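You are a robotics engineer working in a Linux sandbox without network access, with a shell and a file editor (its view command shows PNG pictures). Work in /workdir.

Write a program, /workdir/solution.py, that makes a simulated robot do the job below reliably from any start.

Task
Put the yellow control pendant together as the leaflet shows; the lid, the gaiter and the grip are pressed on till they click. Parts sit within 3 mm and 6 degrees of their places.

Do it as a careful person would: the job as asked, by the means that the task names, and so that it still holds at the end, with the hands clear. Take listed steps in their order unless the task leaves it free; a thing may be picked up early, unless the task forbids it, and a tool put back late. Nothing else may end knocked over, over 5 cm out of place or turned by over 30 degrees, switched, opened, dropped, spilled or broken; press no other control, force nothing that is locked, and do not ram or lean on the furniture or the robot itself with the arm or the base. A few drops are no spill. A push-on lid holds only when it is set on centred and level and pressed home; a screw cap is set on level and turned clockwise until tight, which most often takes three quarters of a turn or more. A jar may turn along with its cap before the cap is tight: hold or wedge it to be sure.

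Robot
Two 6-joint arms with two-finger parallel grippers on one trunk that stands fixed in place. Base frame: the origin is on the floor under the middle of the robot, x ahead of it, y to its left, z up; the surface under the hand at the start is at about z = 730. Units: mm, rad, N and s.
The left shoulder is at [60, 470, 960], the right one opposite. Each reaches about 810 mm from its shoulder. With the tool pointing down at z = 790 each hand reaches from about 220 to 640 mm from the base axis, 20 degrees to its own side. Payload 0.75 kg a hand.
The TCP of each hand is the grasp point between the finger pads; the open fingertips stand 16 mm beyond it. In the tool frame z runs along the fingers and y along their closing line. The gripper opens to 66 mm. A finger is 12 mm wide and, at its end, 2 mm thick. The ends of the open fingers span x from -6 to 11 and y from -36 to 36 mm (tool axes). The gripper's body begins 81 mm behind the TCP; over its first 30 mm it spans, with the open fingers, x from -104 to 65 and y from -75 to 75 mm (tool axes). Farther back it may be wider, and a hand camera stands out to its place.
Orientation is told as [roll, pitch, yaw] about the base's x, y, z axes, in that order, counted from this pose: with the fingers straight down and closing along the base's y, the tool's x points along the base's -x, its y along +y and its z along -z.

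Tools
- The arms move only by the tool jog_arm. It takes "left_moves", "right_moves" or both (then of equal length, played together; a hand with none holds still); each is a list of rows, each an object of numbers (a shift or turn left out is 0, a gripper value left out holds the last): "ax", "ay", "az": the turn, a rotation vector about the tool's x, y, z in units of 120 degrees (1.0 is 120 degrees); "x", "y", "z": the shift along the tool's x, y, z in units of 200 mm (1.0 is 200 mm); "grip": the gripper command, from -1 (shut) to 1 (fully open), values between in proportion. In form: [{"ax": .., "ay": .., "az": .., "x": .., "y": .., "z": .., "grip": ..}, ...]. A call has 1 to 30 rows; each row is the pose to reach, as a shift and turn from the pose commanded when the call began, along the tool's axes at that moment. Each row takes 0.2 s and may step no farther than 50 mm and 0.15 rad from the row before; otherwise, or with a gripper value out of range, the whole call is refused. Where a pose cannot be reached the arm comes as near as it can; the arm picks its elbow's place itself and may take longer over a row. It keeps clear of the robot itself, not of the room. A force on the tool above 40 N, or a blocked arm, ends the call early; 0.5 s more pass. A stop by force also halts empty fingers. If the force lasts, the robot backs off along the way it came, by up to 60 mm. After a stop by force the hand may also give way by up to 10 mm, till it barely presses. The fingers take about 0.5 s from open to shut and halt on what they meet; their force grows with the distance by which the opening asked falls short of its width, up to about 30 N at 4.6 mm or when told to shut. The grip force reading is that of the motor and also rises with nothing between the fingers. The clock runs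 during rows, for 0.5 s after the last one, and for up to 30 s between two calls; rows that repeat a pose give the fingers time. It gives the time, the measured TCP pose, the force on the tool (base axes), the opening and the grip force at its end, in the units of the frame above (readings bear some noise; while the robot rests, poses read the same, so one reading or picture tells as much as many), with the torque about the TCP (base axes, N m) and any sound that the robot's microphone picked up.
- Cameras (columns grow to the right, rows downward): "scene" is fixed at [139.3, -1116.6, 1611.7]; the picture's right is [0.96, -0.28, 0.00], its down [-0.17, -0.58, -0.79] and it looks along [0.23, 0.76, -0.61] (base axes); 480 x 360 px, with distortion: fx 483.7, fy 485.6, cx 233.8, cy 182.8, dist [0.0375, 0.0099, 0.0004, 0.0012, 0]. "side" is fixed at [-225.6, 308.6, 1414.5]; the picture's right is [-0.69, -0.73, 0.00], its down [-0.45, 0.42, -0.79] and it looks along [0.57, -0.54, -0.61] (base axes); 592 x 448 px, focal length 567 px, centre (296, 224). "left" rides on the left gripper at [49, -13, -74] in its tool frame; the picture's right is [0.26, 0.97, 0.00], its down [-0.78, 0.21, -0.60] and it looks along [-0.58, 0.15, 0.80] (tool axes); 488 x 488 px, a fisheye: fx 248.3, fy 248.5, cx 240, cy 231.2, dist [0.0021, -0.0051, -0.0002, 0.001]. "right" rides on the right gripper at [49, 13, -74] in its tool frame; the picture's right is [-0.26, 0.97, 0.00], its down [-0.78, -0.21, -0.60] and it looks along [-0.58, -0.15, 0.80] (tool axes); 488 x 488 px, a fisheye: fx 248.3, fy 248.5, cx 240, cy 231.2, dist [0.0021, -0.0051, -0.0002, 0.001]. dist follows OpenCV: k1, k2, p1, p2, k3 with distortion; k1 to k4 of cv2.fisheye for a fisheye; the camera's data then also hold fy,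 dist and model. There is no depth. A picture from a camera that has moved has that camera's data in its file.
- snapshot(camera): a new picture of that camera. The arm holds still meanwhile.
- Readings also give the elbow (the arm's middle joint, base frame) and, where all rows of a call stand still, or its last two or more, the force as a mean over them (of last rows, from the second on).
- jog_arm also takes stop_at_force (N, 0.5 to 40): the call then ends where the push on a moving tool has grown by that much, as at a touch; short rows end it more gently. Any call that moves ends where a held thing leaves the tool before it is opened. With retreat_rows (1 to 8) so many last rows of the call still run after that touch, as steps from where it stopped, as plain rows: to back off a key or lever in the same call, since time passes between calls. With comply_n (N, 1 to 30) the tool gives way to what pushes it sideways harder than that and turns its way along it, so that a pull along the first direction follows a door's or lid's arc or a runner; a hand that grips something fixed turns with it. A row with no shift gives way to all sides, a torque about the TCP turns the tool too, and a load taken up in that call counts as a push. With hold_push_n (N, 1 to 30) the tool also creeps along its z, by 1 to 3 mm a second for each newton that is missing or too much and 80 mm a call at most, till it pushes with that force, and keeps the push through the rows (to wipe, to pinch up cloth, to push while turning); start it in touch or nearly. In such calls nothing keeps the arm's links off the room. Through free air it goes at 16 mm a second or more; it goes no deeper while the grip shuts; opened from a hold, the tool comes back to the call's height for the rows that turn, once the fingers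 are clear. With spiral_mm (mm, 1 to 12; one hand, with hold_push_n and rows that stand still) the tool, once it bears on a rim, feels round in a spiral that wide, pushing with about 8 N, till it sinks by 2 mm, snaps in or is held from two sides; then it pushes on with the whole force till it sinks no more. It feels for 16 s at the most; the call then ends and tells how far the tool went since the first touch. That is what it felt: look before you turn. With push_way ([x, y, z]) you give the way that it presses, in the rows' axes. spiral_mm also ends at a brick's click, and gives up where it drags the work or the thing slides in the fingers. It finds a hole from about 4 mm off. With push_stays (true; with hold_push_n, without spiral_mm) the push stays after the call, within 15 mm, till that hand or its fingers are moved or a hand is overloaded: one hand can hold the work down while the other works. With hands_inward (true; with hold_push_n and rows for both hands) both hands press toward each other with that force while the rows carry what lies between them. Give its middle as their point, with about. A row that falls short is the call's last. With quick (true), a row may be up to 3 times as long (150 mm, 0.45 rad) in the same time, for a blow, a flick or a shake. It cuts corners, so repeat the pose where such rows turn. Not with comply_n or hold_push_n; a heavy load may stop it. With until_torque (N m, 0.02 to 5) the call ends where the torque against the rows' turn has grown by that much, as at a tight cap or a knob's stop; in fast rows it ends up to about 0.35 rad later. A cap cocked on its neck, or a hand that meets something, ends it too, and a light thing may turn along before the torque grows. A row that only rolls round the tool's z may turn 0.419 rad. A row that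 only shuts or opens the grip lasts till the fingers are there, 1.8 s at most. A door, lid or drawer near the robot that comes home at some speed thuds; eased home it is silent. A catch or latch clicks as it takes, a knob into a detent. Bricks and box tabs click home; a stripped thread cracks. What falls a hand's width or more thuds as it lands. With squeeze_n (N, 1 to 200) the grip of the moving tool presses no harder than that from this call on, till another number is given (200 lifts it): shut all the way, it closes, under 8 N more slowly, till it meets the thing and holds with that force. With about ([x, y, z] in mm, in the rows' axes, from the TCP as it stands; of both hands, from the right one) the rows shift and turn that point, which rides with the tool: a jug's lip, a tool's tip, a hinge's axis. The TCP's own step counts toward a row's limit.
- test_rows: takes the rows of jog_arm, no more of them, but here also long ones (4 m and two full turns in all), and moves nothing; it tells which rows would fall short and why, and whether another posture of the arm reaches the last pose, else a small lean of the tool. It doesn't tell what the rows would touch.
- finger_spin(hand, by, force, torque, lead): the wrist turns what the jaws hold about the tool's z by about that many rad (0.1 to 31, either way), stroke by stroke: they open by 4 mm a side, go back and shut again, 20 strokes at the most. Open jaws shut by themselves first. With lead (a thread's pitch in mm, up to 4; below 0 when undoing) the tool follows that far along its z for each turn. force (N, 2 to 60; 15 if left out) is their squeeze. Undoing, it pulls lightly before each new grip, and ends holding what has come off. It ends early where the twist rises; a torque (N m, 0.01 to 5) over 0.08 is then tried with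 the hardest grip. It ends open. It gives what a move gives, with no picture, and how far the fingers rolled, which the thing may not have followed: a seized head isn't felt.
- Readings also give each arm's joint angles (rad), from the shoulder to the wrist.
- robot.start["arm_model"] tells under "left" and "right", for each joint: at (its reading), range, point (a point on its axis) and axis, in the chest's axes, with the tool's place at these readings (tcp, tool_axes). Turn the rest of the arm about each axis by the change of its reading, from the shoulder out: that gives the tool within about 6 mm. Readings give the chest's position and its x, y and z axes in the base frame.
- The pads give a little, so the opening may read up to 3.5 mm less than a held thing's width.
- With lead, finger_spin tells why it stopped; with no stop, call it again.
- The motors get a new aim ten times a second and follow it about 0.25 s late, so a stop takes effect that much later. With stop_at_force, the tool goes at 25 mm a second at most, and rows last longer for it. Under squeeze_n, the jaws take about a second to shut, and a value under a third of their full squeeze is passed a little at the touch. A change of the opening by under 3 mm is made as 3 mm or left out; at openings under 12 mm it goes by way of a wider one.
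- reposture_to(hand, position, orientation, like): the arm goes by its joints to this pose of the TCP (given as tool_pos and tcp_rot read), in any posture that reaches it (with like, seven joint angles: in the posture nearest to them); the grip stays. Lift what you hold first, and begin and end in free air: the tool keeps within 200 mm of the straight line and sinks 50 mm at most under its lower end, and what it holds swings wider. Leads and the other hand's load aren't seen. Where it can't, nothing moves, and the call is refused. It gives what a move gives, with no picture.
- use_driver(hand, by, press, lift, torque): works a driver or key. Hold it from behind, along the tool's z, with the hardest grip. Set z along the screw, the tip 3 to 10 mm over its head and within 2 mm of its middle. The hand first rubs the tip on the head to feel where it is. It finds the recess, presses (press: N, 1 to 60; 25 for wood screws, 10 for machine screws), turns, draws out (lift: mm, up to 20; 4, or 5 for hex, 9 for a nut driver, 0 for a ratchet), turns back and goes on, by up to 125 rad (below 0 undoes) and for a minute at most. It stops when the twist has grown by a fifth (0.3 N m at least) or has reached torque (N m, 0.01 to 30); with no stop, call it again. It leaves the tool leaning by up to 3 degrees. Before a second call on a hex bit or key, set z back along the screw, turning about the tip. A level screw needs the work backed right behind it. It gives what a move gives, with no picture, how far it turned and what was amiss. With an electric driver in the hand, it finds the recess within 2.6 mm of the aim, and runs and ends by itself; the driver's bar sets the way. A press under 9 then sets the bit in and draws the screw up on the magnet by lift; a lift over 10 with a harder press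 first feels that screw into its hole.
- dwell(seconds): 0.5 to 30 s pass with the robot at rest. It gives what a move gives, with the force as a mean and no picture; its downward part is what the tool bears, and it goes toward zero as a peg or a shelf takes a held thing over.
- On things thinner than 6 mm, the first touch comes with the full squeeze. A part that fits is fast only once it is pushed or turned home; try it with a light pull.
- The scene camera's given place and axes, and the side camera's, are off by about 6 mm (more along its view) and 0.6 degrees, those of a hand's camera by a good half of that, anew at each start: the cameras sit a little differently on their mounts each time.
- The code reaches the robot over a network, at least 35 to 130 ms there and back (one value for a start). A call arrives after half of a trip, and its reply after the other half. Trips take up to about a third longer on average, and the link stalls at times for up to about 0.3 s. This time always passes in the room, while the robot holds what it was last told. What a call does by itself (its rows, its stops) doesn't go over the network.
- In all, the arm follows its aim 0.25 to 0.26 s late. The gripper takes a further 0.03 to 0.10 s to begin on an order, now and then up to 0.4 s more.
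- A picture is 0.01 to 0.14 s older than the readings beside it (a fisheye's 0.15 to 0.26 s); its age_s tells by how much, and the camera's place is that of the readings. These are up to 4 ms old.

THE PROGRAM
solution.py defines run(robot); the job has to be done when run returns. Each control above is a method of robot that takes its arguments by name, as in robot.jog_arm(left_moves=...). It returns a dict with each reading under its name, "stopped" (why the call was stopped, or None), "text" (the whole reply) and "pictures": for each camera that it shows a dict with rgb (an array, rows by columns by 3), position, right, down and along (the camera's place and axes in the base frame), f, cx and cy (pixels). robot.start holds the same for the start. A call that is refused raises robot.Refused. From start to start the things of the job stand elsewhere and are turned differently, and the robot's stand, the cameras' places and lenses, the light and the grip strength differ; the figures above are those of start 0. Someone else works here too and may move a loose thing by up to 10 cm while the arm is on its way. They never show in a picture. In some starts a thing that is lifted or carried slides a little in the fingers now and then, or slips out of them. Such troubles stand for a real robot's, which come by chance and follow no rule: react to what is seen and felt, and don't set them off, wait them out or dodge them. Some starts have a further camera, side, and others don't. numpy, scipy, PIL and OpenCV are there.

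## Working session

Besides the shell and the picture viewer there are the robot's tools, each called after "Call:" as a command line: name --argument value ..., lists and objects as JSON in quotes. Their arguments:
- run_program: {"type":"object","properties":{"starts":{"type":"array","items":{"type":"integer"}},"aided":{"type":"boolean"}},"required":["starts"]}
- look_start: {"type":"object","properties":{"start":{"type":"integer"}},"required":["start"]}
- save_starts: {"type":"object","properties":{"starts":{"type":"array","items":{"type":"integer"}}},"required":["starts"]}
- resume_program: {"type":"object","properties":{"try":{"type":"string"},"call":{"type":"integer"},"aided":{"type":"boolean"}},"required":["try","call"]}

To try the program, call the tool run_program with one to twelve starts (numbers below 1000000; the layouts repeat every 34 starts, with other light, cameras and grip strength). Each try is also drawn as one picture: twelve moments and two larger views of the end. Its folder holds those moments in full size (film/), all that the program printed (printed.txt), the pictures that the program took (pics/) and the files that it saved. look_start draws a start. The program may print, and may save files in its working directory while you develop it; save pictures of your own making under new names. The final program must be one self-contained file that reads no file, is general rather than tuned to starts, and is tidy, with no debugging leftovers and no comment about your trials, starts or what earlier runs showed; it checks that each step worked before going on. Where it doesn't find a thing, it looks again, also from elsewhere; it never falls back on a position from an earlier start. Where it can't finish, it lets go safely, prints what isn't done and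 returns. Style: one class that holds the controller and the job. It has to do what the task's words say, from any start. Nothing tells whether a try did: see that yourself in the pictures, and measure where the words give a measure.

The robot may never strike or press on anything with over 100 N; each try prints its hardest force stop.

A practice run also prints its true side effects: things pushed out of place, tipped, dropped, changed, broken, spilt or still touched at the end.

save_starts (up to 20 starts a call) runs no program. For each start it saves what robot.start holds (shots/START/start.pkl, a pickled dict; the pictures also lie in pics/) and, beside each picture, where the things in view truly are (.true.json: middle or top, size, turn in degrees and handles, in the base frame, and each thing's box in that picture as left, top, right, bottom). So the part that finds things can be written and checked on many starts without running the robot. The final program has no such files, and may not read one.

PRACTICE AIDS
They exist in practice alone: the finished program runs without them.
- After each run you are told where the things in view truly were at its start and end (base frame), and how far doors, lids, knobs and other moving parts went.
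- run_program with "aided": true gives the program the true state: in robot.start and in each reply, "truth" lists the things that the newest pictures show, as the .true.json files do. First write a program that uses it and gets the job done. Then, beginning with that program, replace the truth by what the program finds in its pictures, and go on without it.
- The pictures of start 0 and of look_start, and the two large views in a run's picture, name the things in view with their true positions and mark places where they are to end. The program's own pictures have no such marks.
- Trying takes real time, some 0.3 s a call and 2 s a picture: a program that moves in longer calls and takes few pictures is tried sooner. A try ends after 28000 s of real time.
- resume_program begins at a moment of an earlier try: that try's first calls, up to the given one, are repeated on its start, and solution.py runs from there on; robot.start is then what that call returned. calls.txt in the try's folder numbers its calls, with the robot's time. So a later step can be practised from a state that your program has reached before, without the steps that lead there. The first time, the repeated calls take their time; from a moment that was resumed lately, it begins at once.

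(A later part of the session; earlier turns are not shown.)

Call:
run_program --starts '[505,506,507,508,509,510,511,512]' --aided true

```text
start 505: the program ran to its end; ended at 808 s after 445 calls; force stops 0; side effects: none; picture: runs/068_start505/film.png
truly, at the start (base frame, mm): pendant case middle [416.0, -117.0, 754.0], turned -93.0 degrees; slot grommet middle [538.0, -161.0, 739.0], turned 79.0 degrees; damper ring middle [398.0, -321.0, 736.0], turned 143.0 degrees; slot grommet middle [283.0, -286.0, 739.0], turned -167.0 degrees; damper ring middle [531.0, -384.0, 736.0], turned -9.0 degrees; joystick board middle [444.0, 233.0, 777.0], turned 121.0 degrees; rubber keypad middle [360.0, -397.0, 744.0], turned 14.0 degrees; lid gasket middle [520.0, 156.0, 744.0], turned -97.0 degrees; clamp collar middle [254.0, -197.0, 734.0], turned 134.0 degrees; pendant lid middle [298.0, -9.0, 738.0], turned -81.0 degrees; stick gaiter middle [474.0, -271.0, 747.0], turned 5.0 degrees; stick grip middle [446.0, -352.0, 743.0], turned 42.0 degrees; wooden board rest middle [481.0, 162.0, 736.0], turned -97.0 degrees; pendant leaflet middle [684.0, -131.0, 863.0], turned -90.0 degrees; mould leaflet middle [640.0, -741.0, 863.0], turned 0.0 degrees
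truly, at the end (base frame, mm): pendant case middle [416.0, -117.0, 754.0], turned -93.0 degrees; slot grommet middle [412.0, -207.0, 765.0], turned 88.0 degrees; damper ring middle [413.0, -179.0, 752.0], turned -140.0 degrees; slot grommet middle [420.0, -27.0, 765.0], turned -93.0 degrees; joystick board middle [416.0, -117.0, 795.0], turned -92.0 degrees; rubber keypad middle [416.0, -92.0, 774.0], turned -92.0 degrees; lid gasket middle [416.0, -117.0, 776.0], turned -92.0 degrees; clamp collar middle [254.0, -197.0, 734.0], turned 134.0 degrees; pendant lid middle [416.0, -117.0, 779.0], turned -93.0 degrees; stick gaiter middle [474.0, -271.0, 747.0], turned 5.0 degrees; stick grip middle [446.0, -352.0, 743.0], turned 42.0 degrees; wooden board rest middle [481.0, 163.0, 736.0], turned -97.0 degrees; pendant leaflet middle [684.0, -131.0, 863.0], turned -90.0 degrees
Stopped: dev stop. Not fitted: gaiter, collar, grip. cpu 91

start 506: the program ran to its end; ended at 960 s after 521 calls; force stops 0; side effects: none; picture: runs/068_start506/film.png
truly, at the start (base frame, mm): pendant case middle [420.0, -160.0, 754.0], turned -90.0 degrees; slot grommet middle [533.0, -188.0, 739.0], turned -102.0 degrees; damper ring middle [331.0, -75.0, 736.0], turned 32.0 degrees; slot grommet middle [252.0, -331.0, 739.0], turned 1.0 degrees; damper ring middle [310.0, -144.0, 736.0], turned 156.0 degrees; joystick board middle [373.0, 147.0, 778.0], turned 90.0 degrees; rubber keypad middle [465.0, -340.0, 744.0], turned 97.0 degrees; lid gasket middle [448.0, 70.0, 744.0], turned -102.0 degrees; clamp collar middle [280.0, -249.0, 734.0], turned -30.0 degrees; pendant lid middle [238.0, 62.0, 738.0], turned -84.0 degrees; stick gaiter middle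 [400.0, -394.0, 747.0], turned -81.0 degrees; stick grip middle [282.0, -430.0, 743.0], turned 66.0 degrees; wooden board rest middle [411.0, 78.0, 736.0], turned -102.0 degrees; pendant leaflet middle [694.0, -105.0, 863.0], turned -98.0 degrees
truly, at the end (base frame, mm): pendant case middle [420.0, -160.0, 754.0], turned -90.0 degrees; slot grommet middle [420.0, -70.0, 765.0], turned -90.0 degrees; damper ring middle [420.0, -222.0, 752.0], turned 105.0 degrees; slot grommet middle [420.0, -250.0, 765.0], turned -90.0 degrees; damper ring middle [420.0, -98.0, 752.0], turned -98.0 degrees; joystick board middle [420.0, -160.0, 795.0], turned -90.0 degrees; rubber keypad middle [420.0, -134.0, 774.0], turned -90.0 degrees; lid gasket middle [420.0, -160.0, 776.0], turned -90.0 degrees; clamp collar middle [280.0, -249.0, 734.0], turned -30.0 degrees; pendant lid middle [420.0, -160.0, 779.0], turned -90.0 degrees; stick gaiter middle [400.0, -394.0, 747.0], turned -81.0 degrees; stick grip middle [282.0, -430.0, 743.0], turned 66.0 degrees; wooden board rest middle [408.0, 76.0, 736.0], turned -103.0 degrees; pendant leaflet middle [694.0, -105.0, 863.0], turned -98.0 degrees
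[686.4] the gasket slipped out of the fingers
Stopped: dev stop. Not fitted: gaiter, collar, grip. cpu 100

start 507: the program ran to its end; ended at 1267 s after 683 calls; force stops 1, the hardest at 42 N; side effects: none; picture: runs/068_start507/film.png
truly, at the start (base frame, mm): pendant case middle [447.0, -97.0, 754.0], turned -91.0 degrees; slot grommet middle [321.0, -154.0, 739.0], turned -179.0 degrees; damper ring middle [365.0, -363.0, 736.0], turned 56.0 degrees; slot grommet middle [492.0, -258.0, 739.0], turned -160.0 degrees; damper ring middle [280.0, -85.0, 736.0], turned -78.0 degrees; joystick board middle [593.0, 215.0, 767.0], turned -92.0 degrees; rubber keypad middle [496.0, -447.0, 744.0], turned 97.0 degrees; lid gasket middle [518.0, 150.0, 744.0], turned -98.0 degrees; clamp collar middle [326.0, -268.0, 734.0], turned 134.0 degrees; pendant lid middle [300.0, 146.0, 738.0], turned 98.0 degrees; stick gaiter middle [431.0, -329.0, 747.0], turned -22.0 degrees; stick grip middle [567.0, -92.0, 743.0], turned 103.0 degrees; wooden board rest middle [481.0, 155.0, 736.0], turned -98.0 degrees; pendant leaflet middle [707.0, -101.0, 863.0], turned -93.0 degrees
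truly, at the end (base frame, mm): pendant case middle [447.0, -97.0, 754.0], turned -91.0 degrees; slot grommet middle [445.0, -187.0, 765.0], turned 89.0 degrees; damper ring middle [446.0, -159.0, 752.0], turned 16.0 degrees; slot grommet middle [448.0, -8.0, 765.0], turned 89.0 degrees; damper ring middle [448.0, -35.0, 752.0], turned 11.0 degrees; joystick board middle [446.0, -98.0, 795.0], turned -91.0 degrees; rubber keypad middle [447.0, -73.0, 774.0], turned -91.0 degrees; lid gasket middle [447.0, -97.0, 776.0], turned 89.0 degrees; clamp collar middle [326.0, -268.0, 734.0], turned 134.0 degrees; pendant lid middle [447.0, -97.0, 779.0], turned -91.0 degrees; stick gaiter middle [431.0, -329.0, 747.0], turned -22.0 degrees; stick grip middle [567.0, -92.0, 743.0], turned 103.0 degrees; wooden board rest middle [480.0, 156.0, 736.0], turned -98.0 degrees
truly, parts that move: stapler arm turns from 0 (shut) to 9 (open) degrees: -0 at the start, -0 to -0 on the way, -0 at the end
[467.6] the damper ring has slid too far in the fingers
[1191.8] the lid lies askew
Stopped: dev stop. Not fitted: gaiter, collar, grip. cpu 107

start 508: the program ran to its end; ended at 902 s after 494 calls; force stops 0; side effects: none; picture: runs/068_start508/film.png
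truly, at the start (base frame, mm): pendant case middle [528.0, -186.0, 754.0], turned -93.0 degrees; slot grommet middle [401.0, -420.0, 739.0], turned 180.0 degrees; damper ring middle [359.0, -244.0, 736.0], turned -149.0 degrees; slot grommet middle [323.0, -343.0, 739.0], turned 144.0 degrees; damper ring middle [332.0, -404.0, 736.0], turned 13.0 degrees; joystick board middle [422.0, -81.0, 767.0], turned 77.0 degrees; rubber keypad middle [482.0, -396.0, 744.0], turned 102.0 degrees; lid gasket middle [534.0, 93.0, 744.0], turned -84.0 degrees; clamp collar middle [339.0, -129.0, 734.0], turned -119.0 degrees; pendant lid middle [288.0, 28.0, 738.0], turned 84.0 degrees; stick gaiter middle [410.0, -336.0, 747.0], turned 21.0 degrees; stick grip middle [364.0, 73.0, 743.0], turned -25.0 degrees; wooden board rest middle [496.0, 89.0, 736.0], turned -84.0 degrees
truly, at the end (base frame, mm): pendant case middle [528.0, -186.0, 754.0], turned -93.0 degrees; slot grommet middle [523.0, -276.0, 765.0], turned -93.0 degrees; damper ring middle [526.0, -247.0, 752.0], turned -84.0 degrees; slot grommet middle [533.0, -96.0, 765.0], turned -93.0 degrees; damper ring middle [532.0, -124.0, 752.0], turned -100.0 degrees; joystick board middle [528.0, -186.0, 795.0], turned -93.0 degrees; rubber keypad middle [529.0, -161.0, 774.0], turned -93.0 degrees; lid gasket middle [529.0, -185.0, 776.0], turned -93.0 degrees; clamp collar middle [339.0, -129.0, 734.0], turned -119.0 degrees; pendant lid middle [528.0, -186.0, 779.0], turned -93.0 degrees; stick gaiter middle [410.0, -336.0, 747.0], turned 21.0 degrees; stick grip middle [364.0, 73.0, 743.0], turned -25.0 degrees; wooden board rest middle [496.0, 89.0, 736.0], turned -84.0 degrees
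[695.4] the gasket lies askew
Stopped: dev stop. Not fitted: gaiter, collar, grip. cpu 90

start 509: the program ran to its end; ended at 917 s after 537 calls; force stops 0; side effects: none; picture: runs/068_start509/film.png
truly, at the start (base frame, mm): pendant case middle [408.0, -111.0, 754.0], turned -93.0 degrees; slot grommet middle [239.0, -114.0, 739.0], turned 133.0 degrees; damper ring middle [537.0, -177.0, 736.0], turned 165.0 degrees; slot grommet middle [306.0, -428.0, 739.0], turned 41.0 degrees; damper ring middle [224.0, -303.0, 736.0], turned -118.0 degrees; joystick board middle [371.0, 144.0, 779.0], turned -73.0 degrees; rubber keypad middle [510.0, -252.0, 744.0], turned 9.0 degrees; lid gasket middle [453.0, 117.0, 744.0], turned -90.0 degrees; clamp collar middle [512.0, -76.0, 734.0], turned 71.0 degrees; pendant lid middle [256.0, 42.0, 738.0], turned -109.0 degrees; stick gaiter middle [424.0, -340.0, 747.0], turned 49.0 degrees; stick grip middle [379.0, -268.0, 743.0], turned -154.0 degrees; wooden board rest middle [415.0, 117.0, 736.0], turned -90.0 degrees
truly, at the end (base frame, mm): pendant case middle [408.0, -111.0, 754.0], turned -93.0 degrees; slot grommet middle [403.0, -201.0, 765.0], turned -93.0 degrees; damper ring middle [405.0, -173.0, 752.0], turned 140.0 degrees; slot grommet middle [413.0, -21.0, 765.0], turned -93.0 degrees; damper ring middle [412.0, -49.0, 752.0], turned 88.0 degrees; joystick board middle [408.0, -111.0, 795.0], turned -93.0 degrees; rubber keypad middle [409.0, -86.0, 774.0], turned 87.0 degrees; lid gasket middle [409.0, -111.0, 776.0], turned 87.0 degrees; clamp collar middle [512.0, -76.0, 734.0], turned 71.0 degrees; pendant lid middle [408.0, -111.0, 779.0], turned -93.0 degrees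; stick gaiter middle [424.0, -340.0, 747.0], turned 49.0 degrees; stick grip middle [379.0, -268.0, 743.0], turned -154.0 degrees; wooden board rest middle [414.0, 117.0, 736.0], turned -90.0 degrees
[760.2] on second look
Stopped: dev stop. Not fitted: gaiter, collar, grip. cpu 79

start 510: the program ran to its end; ended at 1098 s after 588 calls; force stops 0; side effects: none; picture: runs/068_start510/film.png
truly, at the start (base frame, mm): pendant case middle [457.0, -210.0, 754.0], turned -91.0 degrees; slot grommet middle [482.0, -45.0, 739.0], turned 117.0 degrees; damper ring middle [422.0, -397.0, 736.0], turned 44.0 degrees; slot grommet middle [324.0, -331.0, 739.0], turned -62.0 degrees; damper ring middle [335.0, -393.0, 736.0], turned 25.0 degrees; joystick board middle [613.0, 96.0, 771.0], turned -99.0 degrees; rubber keypad middle [557.0, -278.0, 744.0], turned 163.0 degrees; lid gasket middle [545.0, 58.0, 744.0], turned -93.0 degrees; clamp collar middle [305.0, -183.0, 734.0], turned -87.0 degrees; pendant lid middle [341.0, 84.0, 738.0], turned -71.0 degrees; stick gaiter middle [503.0, -376.0, 747.0], turned 86.0 degrees; stick grip middle [372.0, -192.0, 743.0], turned 31.0 degrees; wooden board rest middle [507.0, 60.0, 736.0], turned -93.0 degrees; pendant leaflet middle [746.0, -259.0, 863.0], turned -82.0 degrees
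truly, at the end (base frame, mm): pendant case middle [457.0, -210.0, 754.0], turned -91.0 degrees; slot grommet middle [459.0, -119.0, 765.0], turned 89.0 degrees; damper ring middle [458.0, -148.0, 752.0], turned -62.0 degrees; slot grommet middle [454.0, -300.0, 765.0], turned -91.0 degrees; damper ring middle [455.0, -272.0, 752.0], turned 97.0 degrees; joystick board middle [456.0, -210.0, 795.0], turned -91.0 degrees; rubber keypad middle [457.0, -185.0, 774.0], turned -91.0 degrees; lid gasket middle [457.0, -210.0, 776.0], turned 89.0 degrees; clamp collar middle [305.0, -183.0, 734.0], turned -87.0 degrees; pendant lid middle [457.0, -210.0, 779.0], turned -91.0 degrees; stick gaiter middle [503.0, -376.0, 747.0], turned 86.0 degrees; stick grip middle [372.0, -192.0, 743.0], turned 31.0 degrees; wooden board rest middle [506.0, 60.0, 736.0], turned -93.0 degrees; pendant leaflet middle [746.0, -259.0, 863.0], turned -82.0 degrees
truly, parts that move: stapler arm turns from 0 (shut) to 9 (open) degrees: -0 at the start, -0 to -0 on the way, -0 at the end
[189.9] the slot grommet slipped out of the fingers
[979.9] the lid has slid too far in the fingers
Stopped: dev stop. Not fitted: gaiter, collar, grip. cpu 132

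start 511: the program ran to its end; ended at 1072 s after 579 calls; force stops 0; side effects: none; picture: runs/068_start511/film.png
truly, at the start (base frame, mm): pendant case middle [422.0, -137.0, 754.0], turned -88.0 degrees; slot grommet middle [538.0, -35.0, 739.0], turned -10.0 degrees; damper ring middle [467.0, -326.0, 736.0], turned 80.0 degrees; slot grommet middle [344.0, -366.0, 739.0], turned -177.0 degrees; damper ring middle [546.0, -383.0, 736.0], turned -89.0 degrees; joystick board middle [383.0, 105.0, 778.0], turned 113.0 degrees; rubber keypad middle [472.0, -463.0, 744.0], turned 76.0 degrees; lid gasket middle [509.0, 106.0, 744.0], turned -82.0 degrees; clamp collar middle [322.0, -99.0, 734.0], turned 81.0 degrees; pendant lid middle [230.0, 62.0, 738.0], turned -91.0 degrees; stick gaiter middle [526.0, -201.0, 747.0], turned -99.0 degrees; stick grip middle [247.0, -153.0, 743.0], turned 177.0 degrees; wooden board rest middle [471.0, 101.0, 736.0], turned -82.0 degrees; pendant leaflet middle [668.0, -138.0, 863.0], turned -90.0 degrees
truly, at the end (base frame, mm): pendant case middle [422.0, -137.0, 754.0], turned -88.0 degrees; slot grommet middle [425.0, -227.0, 765.0], turned 92.0 degrees; slot grommet middle [420.0, -47.0, 765.0], turned -88.0 degrees; damper ring middle [424.0, -199.0, 752.0], turned -12.0 degrees; joystick board middle [422.0, -138.0, 795.0], turned -88.0 degrees; rubber keypad middle [421.0, -113.0, 774.0], turned -88.0 degrees; lid gasket middle [423.0, -137.0, 776.0], turned 92.0 degrees; clamp collar middle [322.0, -99.0, 734.0], turned 81.0 degrees; pendant lid middle [422.0, -137.0, 779.0], turned -88.0 degrees; stick gaiter middle [526.0, -201.0, 747.0], turned -99.0 degrees; stick grip middle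 [247.0, -153.0, 743.0], turned 177.0 degrees; wooden board rest middle [470.0, 101.0, 736.0], turned -82.0 degrees; pendant leaflet middle [668.0, -138.0, 863.0], turned -90.0 degrees
[869.8] on second look
Stopped: dev stop. Not fitted: gaiter, collar, grip. cpu 92

start 512: the program ran to its end; ended at 1046 s after 573 calls; force stops 0; side effects: none; picture: runs/068_start512/film.png
truly, at the start (base frame, mm): pendant case middle [520.0, -110.0, 754.0], turned -90.0 degrees; slot grommet middle [612.0, -73.0, 739.0], turned -49.0 degrees; damper ring middle [651.0, -321.0, 736.0], turned -82.0 degrees; slot grommet middle [359.0, -303.0, 739.0], turned -10.0 degrees; damper ring middle [670.0, -241.0, 736.0], turned 45.0 degrees; joystick board middle [497.0, 220.0, 778.0], turned 75.0 degrees; rubber keypad middle [540.0, -267.0, 744.0], turned 120.0 degrees; lid gasket middle [570.0, 138.0, 744.0], turned -108.0 degrees; clamp collar middle [361.0, -60.0, 734.0], turned 62.0 degrees; pendant lid middle [330.0, 95.0, 738.0], turned -92.0 degrees; stick gaiter middle [499.0, -431.0, 747.0], turned 147.0 degrees; stick grip middle [569.0, -460.0, 743.0], turned 162.0 degrees; wooden board rest middle [533.0, 149.0, 736.0], turned -108.0 degrees; pendant leaflet middle [747.0, 7.0, 863.0], turned -88.0 degrees
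truly, at the end (base frame, mm): pendant case middle [519.0, -110.0, 754.0], turned -90.0 degrees; slot grommet middle [518.0, -201.0, 765.0], turned -90.0 degrees; damper ring middle [519.0, -172.0, 752.0], turned -83.0 degrees; slot grommet middle [520.0, -20.0, 765.0], turned 90.0 degrees; damper ring middle [520.0, -48.0, 752.0], turned -1.0 degrees; joystick board middle [519.0, -111.0, 795.0], turned -90.0 degrees; rubber keypad middle [519.0, -84.0, 776.0], turned 89.0 degrees; lid gasket middle [519.0, -111.0, 776.0], turned -91.0 degrees; clamp collar middle [361.0, -60.0, 734.0], turned 62.0 degrees; pendant lid middle [519.0, -110.0, 779.0], turned -90.0 degrees; stick gaiter middle [499.0, -431.0, 747.0], turned 147.0 degrees; stick grip middle [569.0, -460.0, 743.0], turned 162.0 degrees; wooden board rest middle [532.0, 149.0, 736.0], turned -107.0 degrees
[831.6] on second look
Stopped: dev stop. Not fitted: gaiter, collar, grip. cpu 114
```

```bash
cd /workdir; for d in runs/068*; do echo "## $d"; awk '/===== 6/{f=1} /===== 8/{f=0} f' $d/log.txt | grep -E "FORCED|SEAT keypad 3|TROUBLE|MOVED rubber|MOVED joy" | cut -c1-190 | sed 's/  */ /g' | sed -E 's/SEAT keypad 3 ([0-9.]+ [0-9.]+) .*\] ([0-9.]+) TRUE/SEAT \1 apart \2 TRUE/'; done; awk '/second look/{f=1} /===== 7/{f=0} f' runs/068_start512/log.txt | grep -v "travel\|pic " | cut -c1-180 | sed 's/  */ /g'
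```

```text
## runs/068_start505
[739.4] SEAT 0.748 0.721 apart 1.7 TRUE [-0.8 -1. 0.5] yaw 1 tilt 0 at [416.0, -91.0, 774.0]
## runs/068_start506
[686.4] TROUBLE the gasket slipped out of the fingers TRUE [-230. 28. -31.6] yaw -12 tilt 0 at [448.0, 70.0, 744.0]
[831.1] FORCED keypad shift [ 2.78 -0.71 -0.01]
[844.5] SEAT 0.822 0.766 apart 1.74 TRUE [-0.7 0.4 0.5] yaw 0 tilt 0 at [420.0, -134.0, 774.0]
## runs/068_start507
[998.5] FORCED keypad shift [-2.39 0.05 -0. ]
[1012.6] SEAT 0.779 0.773 apart 1.23 TRUE [ 0.5 -0.1 0.5] yaw -1 tilt 0 at [447.0, -73.0, 774.0]
[1191.8] TROUBLE the lid lies askew TRUE [-2. -0. 4.3] yaw 0 tilt 2 at [447.0, -95.0, 783.0]
## runs/068_start508
[695.4] TROUBLE the gasket lies askew TRUE [0.9 1.1 2.4] yaw 0 tilt 1 at [529.0, -187.0, 778.0]
[799.8] FORCED keypad shift [-2.75 -0.14 0.02]
[813.2] SEAT 0.669 0.669 apart 2.19 TRUE [1.5 0.2 0.5] yaw 0 tilt 0 at [529.0, -162.0, 774.0]
## runs/068_start509
[746.7] FORCED keypad shift [ 2.6 0.16 -0.02]
 MOVED rubber keypad [410.0, -85.0, 774.0] -93.0 0 -> [415.0, -81.0, 778.0] -93.0 0
[760.2] SEAT 0.43 0.423 apart 0.655 TRUE [-4.9 5.6 4.5] yaw 0 tilt 0 at [415.0, -81.0, 778.0]
[760.2] TROUBLE on second look TRUE [-4.9 5.6 4.5] yaw 0 tilt 0 at [415.0, -81.0, 778.0]
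[841.6] SEAT 0.822 0.793 apart 1.15 TRUE [ 0.4 -0.2 0.5] yaw 0 tilt 0 at [409.0, -86.0, 774.0]
## runs/068_start510
[858.8] FORCED keypad shift [-2.88 0.58 0. ]
 MOVED rubber keypad [458.0, -184.0, 774.0] -91.0 0 -> [457.0, -184.0, 776.0] -91.0 5
[871.8] SEAT 0.7 0.678 apart 1.9 TRUE [-0.6 -0.5 2.5] yaw 0 tilt 5 at [457.0, -184.0, 776.0]
 MOVED rubber keypad [457.0, -184.0, 776.0] -91.0 4 -> [457.0, -184.0, 774.0] -91.0 0
[979.9] TROUBLE the lid has slid too far in the fingers TRUE [-0. 0. 6.2] yaw 0 tilt 2 at [457.0, -210.0, 785.0]
## runs/068_start511
[855.0] FORCED keypad shift [2.13 1.08 0. ]
 MOVED rubber keypad [421.0, -112.0, 774.0] -87.0 0 -> [421.0, -112.0, 776.0] -85.0 9
[869.8] SEAT 0.395 0.372 apart 1.68 TRUE [0.9 0.6 2.5] yaw 3 tilt 9 at [421.0, -112.0, 776.0]
[869.8] TROUBLE on second look TRUE [0.9 0.6 2.5] yaw 3 tilt 9 at [421.0, -112.0, 776.0]
[934.7] SEAT 0.734 0.708 apart 2.35 TRUE [0.9 0.6 0.5] yaw 0 tilt 0 at [421.0, -112.0, 774.0]
## runs/068_start512
[818.5] FORCED keypad shift [-2.56 0.05 0.01]
 MOVED rubber keypad [519.0, -84.0, 774.0] 90.0 0 -> [519.0, -84.0, 776.0] 89.0 5
[831.6] SEAT 0.509 0.531 apart 1.2 TRUE [-0.6 0.2 2.5] yaw -1 tilt 5 at [519.0, -84.0, 776.0]
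[831.6] TROUBLE on second look TRUE [-0.6 0.2 2.5] yaw -1 tilt 5 at [519.0, -84.0, 776.0]
 MOVED joystick board [518.0, -110.0, 795.0] -91.0 2 -> [522.0, -110.0, 796.0] -90.0 3
 MOVED rubber keypad [521.0, -84.0, 781.0] 80.0 20 -> [519.0, -80.0, 776.0] 87.0 6
[948.1] SEAT 0.498 0.509 apart 0.774 TRUE [-4.6 0.2 2.5] yaw -3 tilt 6 at [519.0, -80.0, 776.0]
 MOVED rubber keypad [520.0, -80.0, 776.0] 87.0 5 -> [519.0, -84.0, 776.0] 89.0 5
[831.6] TROUBLE on second look TRUE [-0.6 0.2 2.5] yaw -1 tilt 5 at [519.0, -84.0, 776.0]
CHECKPOINT 5 call 462
===== 5 keypad cpu 97
[831.6] PLAN keypad right 0.0105 (12, 0, 15.5) 16 10.3 None
[842.9] locate keypad 0.703 0.703 [-0.89 0.76 4.32 -0.16 0.02 4.37]
[855.4] at grasp [0.29 1. 0.02] [-0.9 -0.9 0.6]
[857.2] closed 14.8 12.5 [ 0.96 1.63 -1.07] [1.23 0.31 3.16]
[858.5] load 0.516 True [-0.43 0.4 -0.41 0.83 10.12 -3.98] 14.8
[860.4] load 0.323 False [-0.15 -0.34 -0.17 0.51 2.86 11.58] 14.8
[860.4] locate case 0.693 0.693 [ 0.81 0.53 -0.1 0.24 1.25 -2.89]
 WIDTH 480 right 14.8 -> 14.4 12.5 t 866.9
 WIDTH 481 right 14.4 -> 14.8 12.1 t 869.2
 WIDTH 486 right 14.8 -> 14.4 16.6 t 881.1
[881.1] load 0.25 False None 14.4
[881.1] locate case 0.693 0.693 [-0.27 0.09 0.11 -0.56 0.15 -1.66]
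[881.1] lined up [-0.07 0.12 9.19] [ 0.36 -1.99 3.2 ]
[883.5] down 6 [0.6 0.96 8.64] [-3.1 -4.1 10.7] 14.4
[883.5] load 0.25 False None 14.4
[883.5] glance 0.725 [-0.02 -0.22 -0.03 0.14 -1.17 1.12]
[890.3] wiggle 1 [1.45 4.13 7.01] [-0.9 -1.9 7.7] 14.4
 MOVED joystick board [518.0, -110.0, 795.0] -91.0 2 -> [522.0, -110.0, 796.0] -90.0 3
[890.3] load 0.29 False [ 0.06 0.16 -0.46 0.3 -17.91 -2.48] 14.4
[890.3] glance 0.737 [ 0.33 0.08 0.36 -0.89 -1.41 0.15]
[897.2] wiggle 2 [-0.31 3.45 5.51] [-1. 1.1 8.1] 14.4
[897.2] load 0.25 False None 14.4
[897.2] glance 0.702 [ 0.07 0.17 -0.24 0.72 0.33 -0.37]
[904.0] wiggle 3 [-0.03 1.63 5.12] [1.6 2.4 9.4] 14.4
[904.0] load 0.348 False [ 0.29 0.32 -0.66 1.4 -22.73 -1.4 ] 14.4
[904.0] glance 0.705 [-0.13 -0.28 0.06 -0.07 -0.06 0.07]
[910.9] wiggle 4 [ 0.09 -0.95 3.95] [ 0.7 -0.5 7. ] 14.4
[910.9] load 0.35 False [-0.38 0.37 -0.31 -0.12 -4.36 -5.61] 14.4
[910.9] glance 0.67 [-0.29 0.14 -0.13 0.38 -0.17 -0.56]
[917.7] wiggle 5 [ 0.77 -2.04 3.94] [-0.7 -0.3 8.4] 14.4
[917.7] load 0.364 False [-0.68 0.02 0.17 1.2 9.54 7.24] 14.4
[917.7] glance 0.709 [ 0.07 0.22 0.17 -0.05 -1.21 2.72]
[924.5] wiggle 6 [ 0.6 -0.6 3.36] [1.9 0.4 6.9] 14.4
[924.5] load 0.366 False [-0.67 -0.29 0.52 -0.92 21.87 2.38] 14.4
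[924.5] glance 0.685 [ 0.34 -0.15 0.12 0.04 0.84 -0.93]
[931.3] wiggle 7 [ 0.26 -0.41 2.19] [-0.2 0. 6.8] 14.4
[931.3] load 0.42 False [-0.31 -0.25 0.49 1.09 12.42 12.54] 14.4
[931.3] end [ 0.26 -0.41 2.19]
 MOVED rubber keypad [521.0, -84.0, 781.0] 80.0 20 -> [519.0, -80.0, 776.0] 87.0 6
[936.8] locate case 0.729 0.729 [-0.22 0.04 -0.1 -0.15 2.44 -1.36]
[936.8] SEAT keypad 1 0.477 0.482 [ 0.28 -0.16 0.36 0.58 0.98 -6.93] 0.605 TRUE [-4.6 0.2 2.5] yaw -3 tilt 6 at [519.0, -80.0, 776.0]
[940.6] locate case 0.82 0.82 [ 0.82 -0.18 0.46 -2.33 -3.93 -0.87]
[940.6] SEAT keypad 2 0.557 0.518 [ 0.51 -0.09 -0.11 8.23 2.16 -5.22] 0.713 TRUE [-4.6 0.2 2.5] yaw -3 tilt 6 at [519.0, -80.0, 776.0]
[948.1] locate case 0.853 0.853 [-1.46 -0.27 -0.94 0.53 3.78 6.03]
[948.1] SEAT keypad 3 0.498 0.509 [ 0.66 -0.11 0. 11.17 -3.3 -3.91] 0.774 TRUE [-4.6 0.2 2.5] yaw -3 tilt 6 at [519.0, -80.0, 776.0]
[948.1] perch 0.521 0.511 8.76
CHECKPOINT 7 call 511
```

```bash
cd /workdir && ls && grep -n "proof" src/*.py | head -30
```

```text
__pycache__
base.py
big.py
build.py
cal_006_start9.pkl
case_fit.pkl
cmpload.py
det0.pkl
det1.pkl
dev_solution.py
droptest.py
droptest2.py
dv.py
e1.py
e2.py
ed.py
eng.py
final.py
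fit_case.py
fit_finger.py
fitparts.py
fliptest.py
fv.py
grom.pkl
hv.py
keytest.py
kp_views.pkl
kv.py
lg.sh
loadstat.py
mos.py
mount9.pkl
o0.txt
o1.txt
old_linkage.py
pics
poptest.py
poptest2.py
probe_lid.py
pv.py
rs.sh
runs
shots
slides.py
slips.py
solution.py
src
src_b038
src_b039
src_b042
src_b047
src_b050
src_b054
src_b056
src_b057
src_b060
src_b064
src_b066
src_ctx3
src_ctx4
src_ctx5
src_ctx6
src_ctx8
src_ctx9
start0
survey_poses.pkl
sv.py
sv2.py
t1.py
t10.py
t11.py
t12.py
t13.py
t14.py
t15.py
t16.py
t17.py
t18.py
t19.py
t2.py
t20.py
t21.py
t22.py
t23.py
t24.py
t25.py
t26.py
t27.py
t28.py
t29.py
t3.py
t30.py
t31.py
t32.py
t33.py
t34.py
t35.py
t36.py
t37.py
t38.py
t39.py
t4.py
t40.py
t41.py
t42.py
t43.py
t44.py
t45.py
t46.py
t47.py
t48.py
t49.py
t5.py
t50.py
t51.py
t52.py
t53.py
t54.py
t55.py
t56.py
t57.py
t58.py
t59.py
t5b.py
t6.py
t60.py
t61.py
t62.py
t63.py
t64.py
t65.py
t66.py
t67.py
t68.py
t69.py
t7.py
t8.py
t9.py
tab.py
tab.txt
truth_all.pkl
v
zoff.pkl
src/e_shapes.py:130:    Pictures must agree by sure for it to count as found, and by proof for it to count as seated.
src/e_shapes.py:146:    proof: float = 0.0
src/e_shapes.py:219:    arrival=80, hover=7.5, entry=4, sure=0.25, proof=0.55, falls=[Fall(102.6, (0, 0, 17), 0, 40)])
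src/e_shapes.py:261:        self.lost_at, self.deeper, self.snagged, self.proof = np.array([*RELAY, TABLE_HEIGHT]), 0.0, False, kind.proof
src/h_job.py:358:        if not self.seated(thing) or agreement < thing.proof:
src/h_job.py:359:            thing.proof -= 0.1
```

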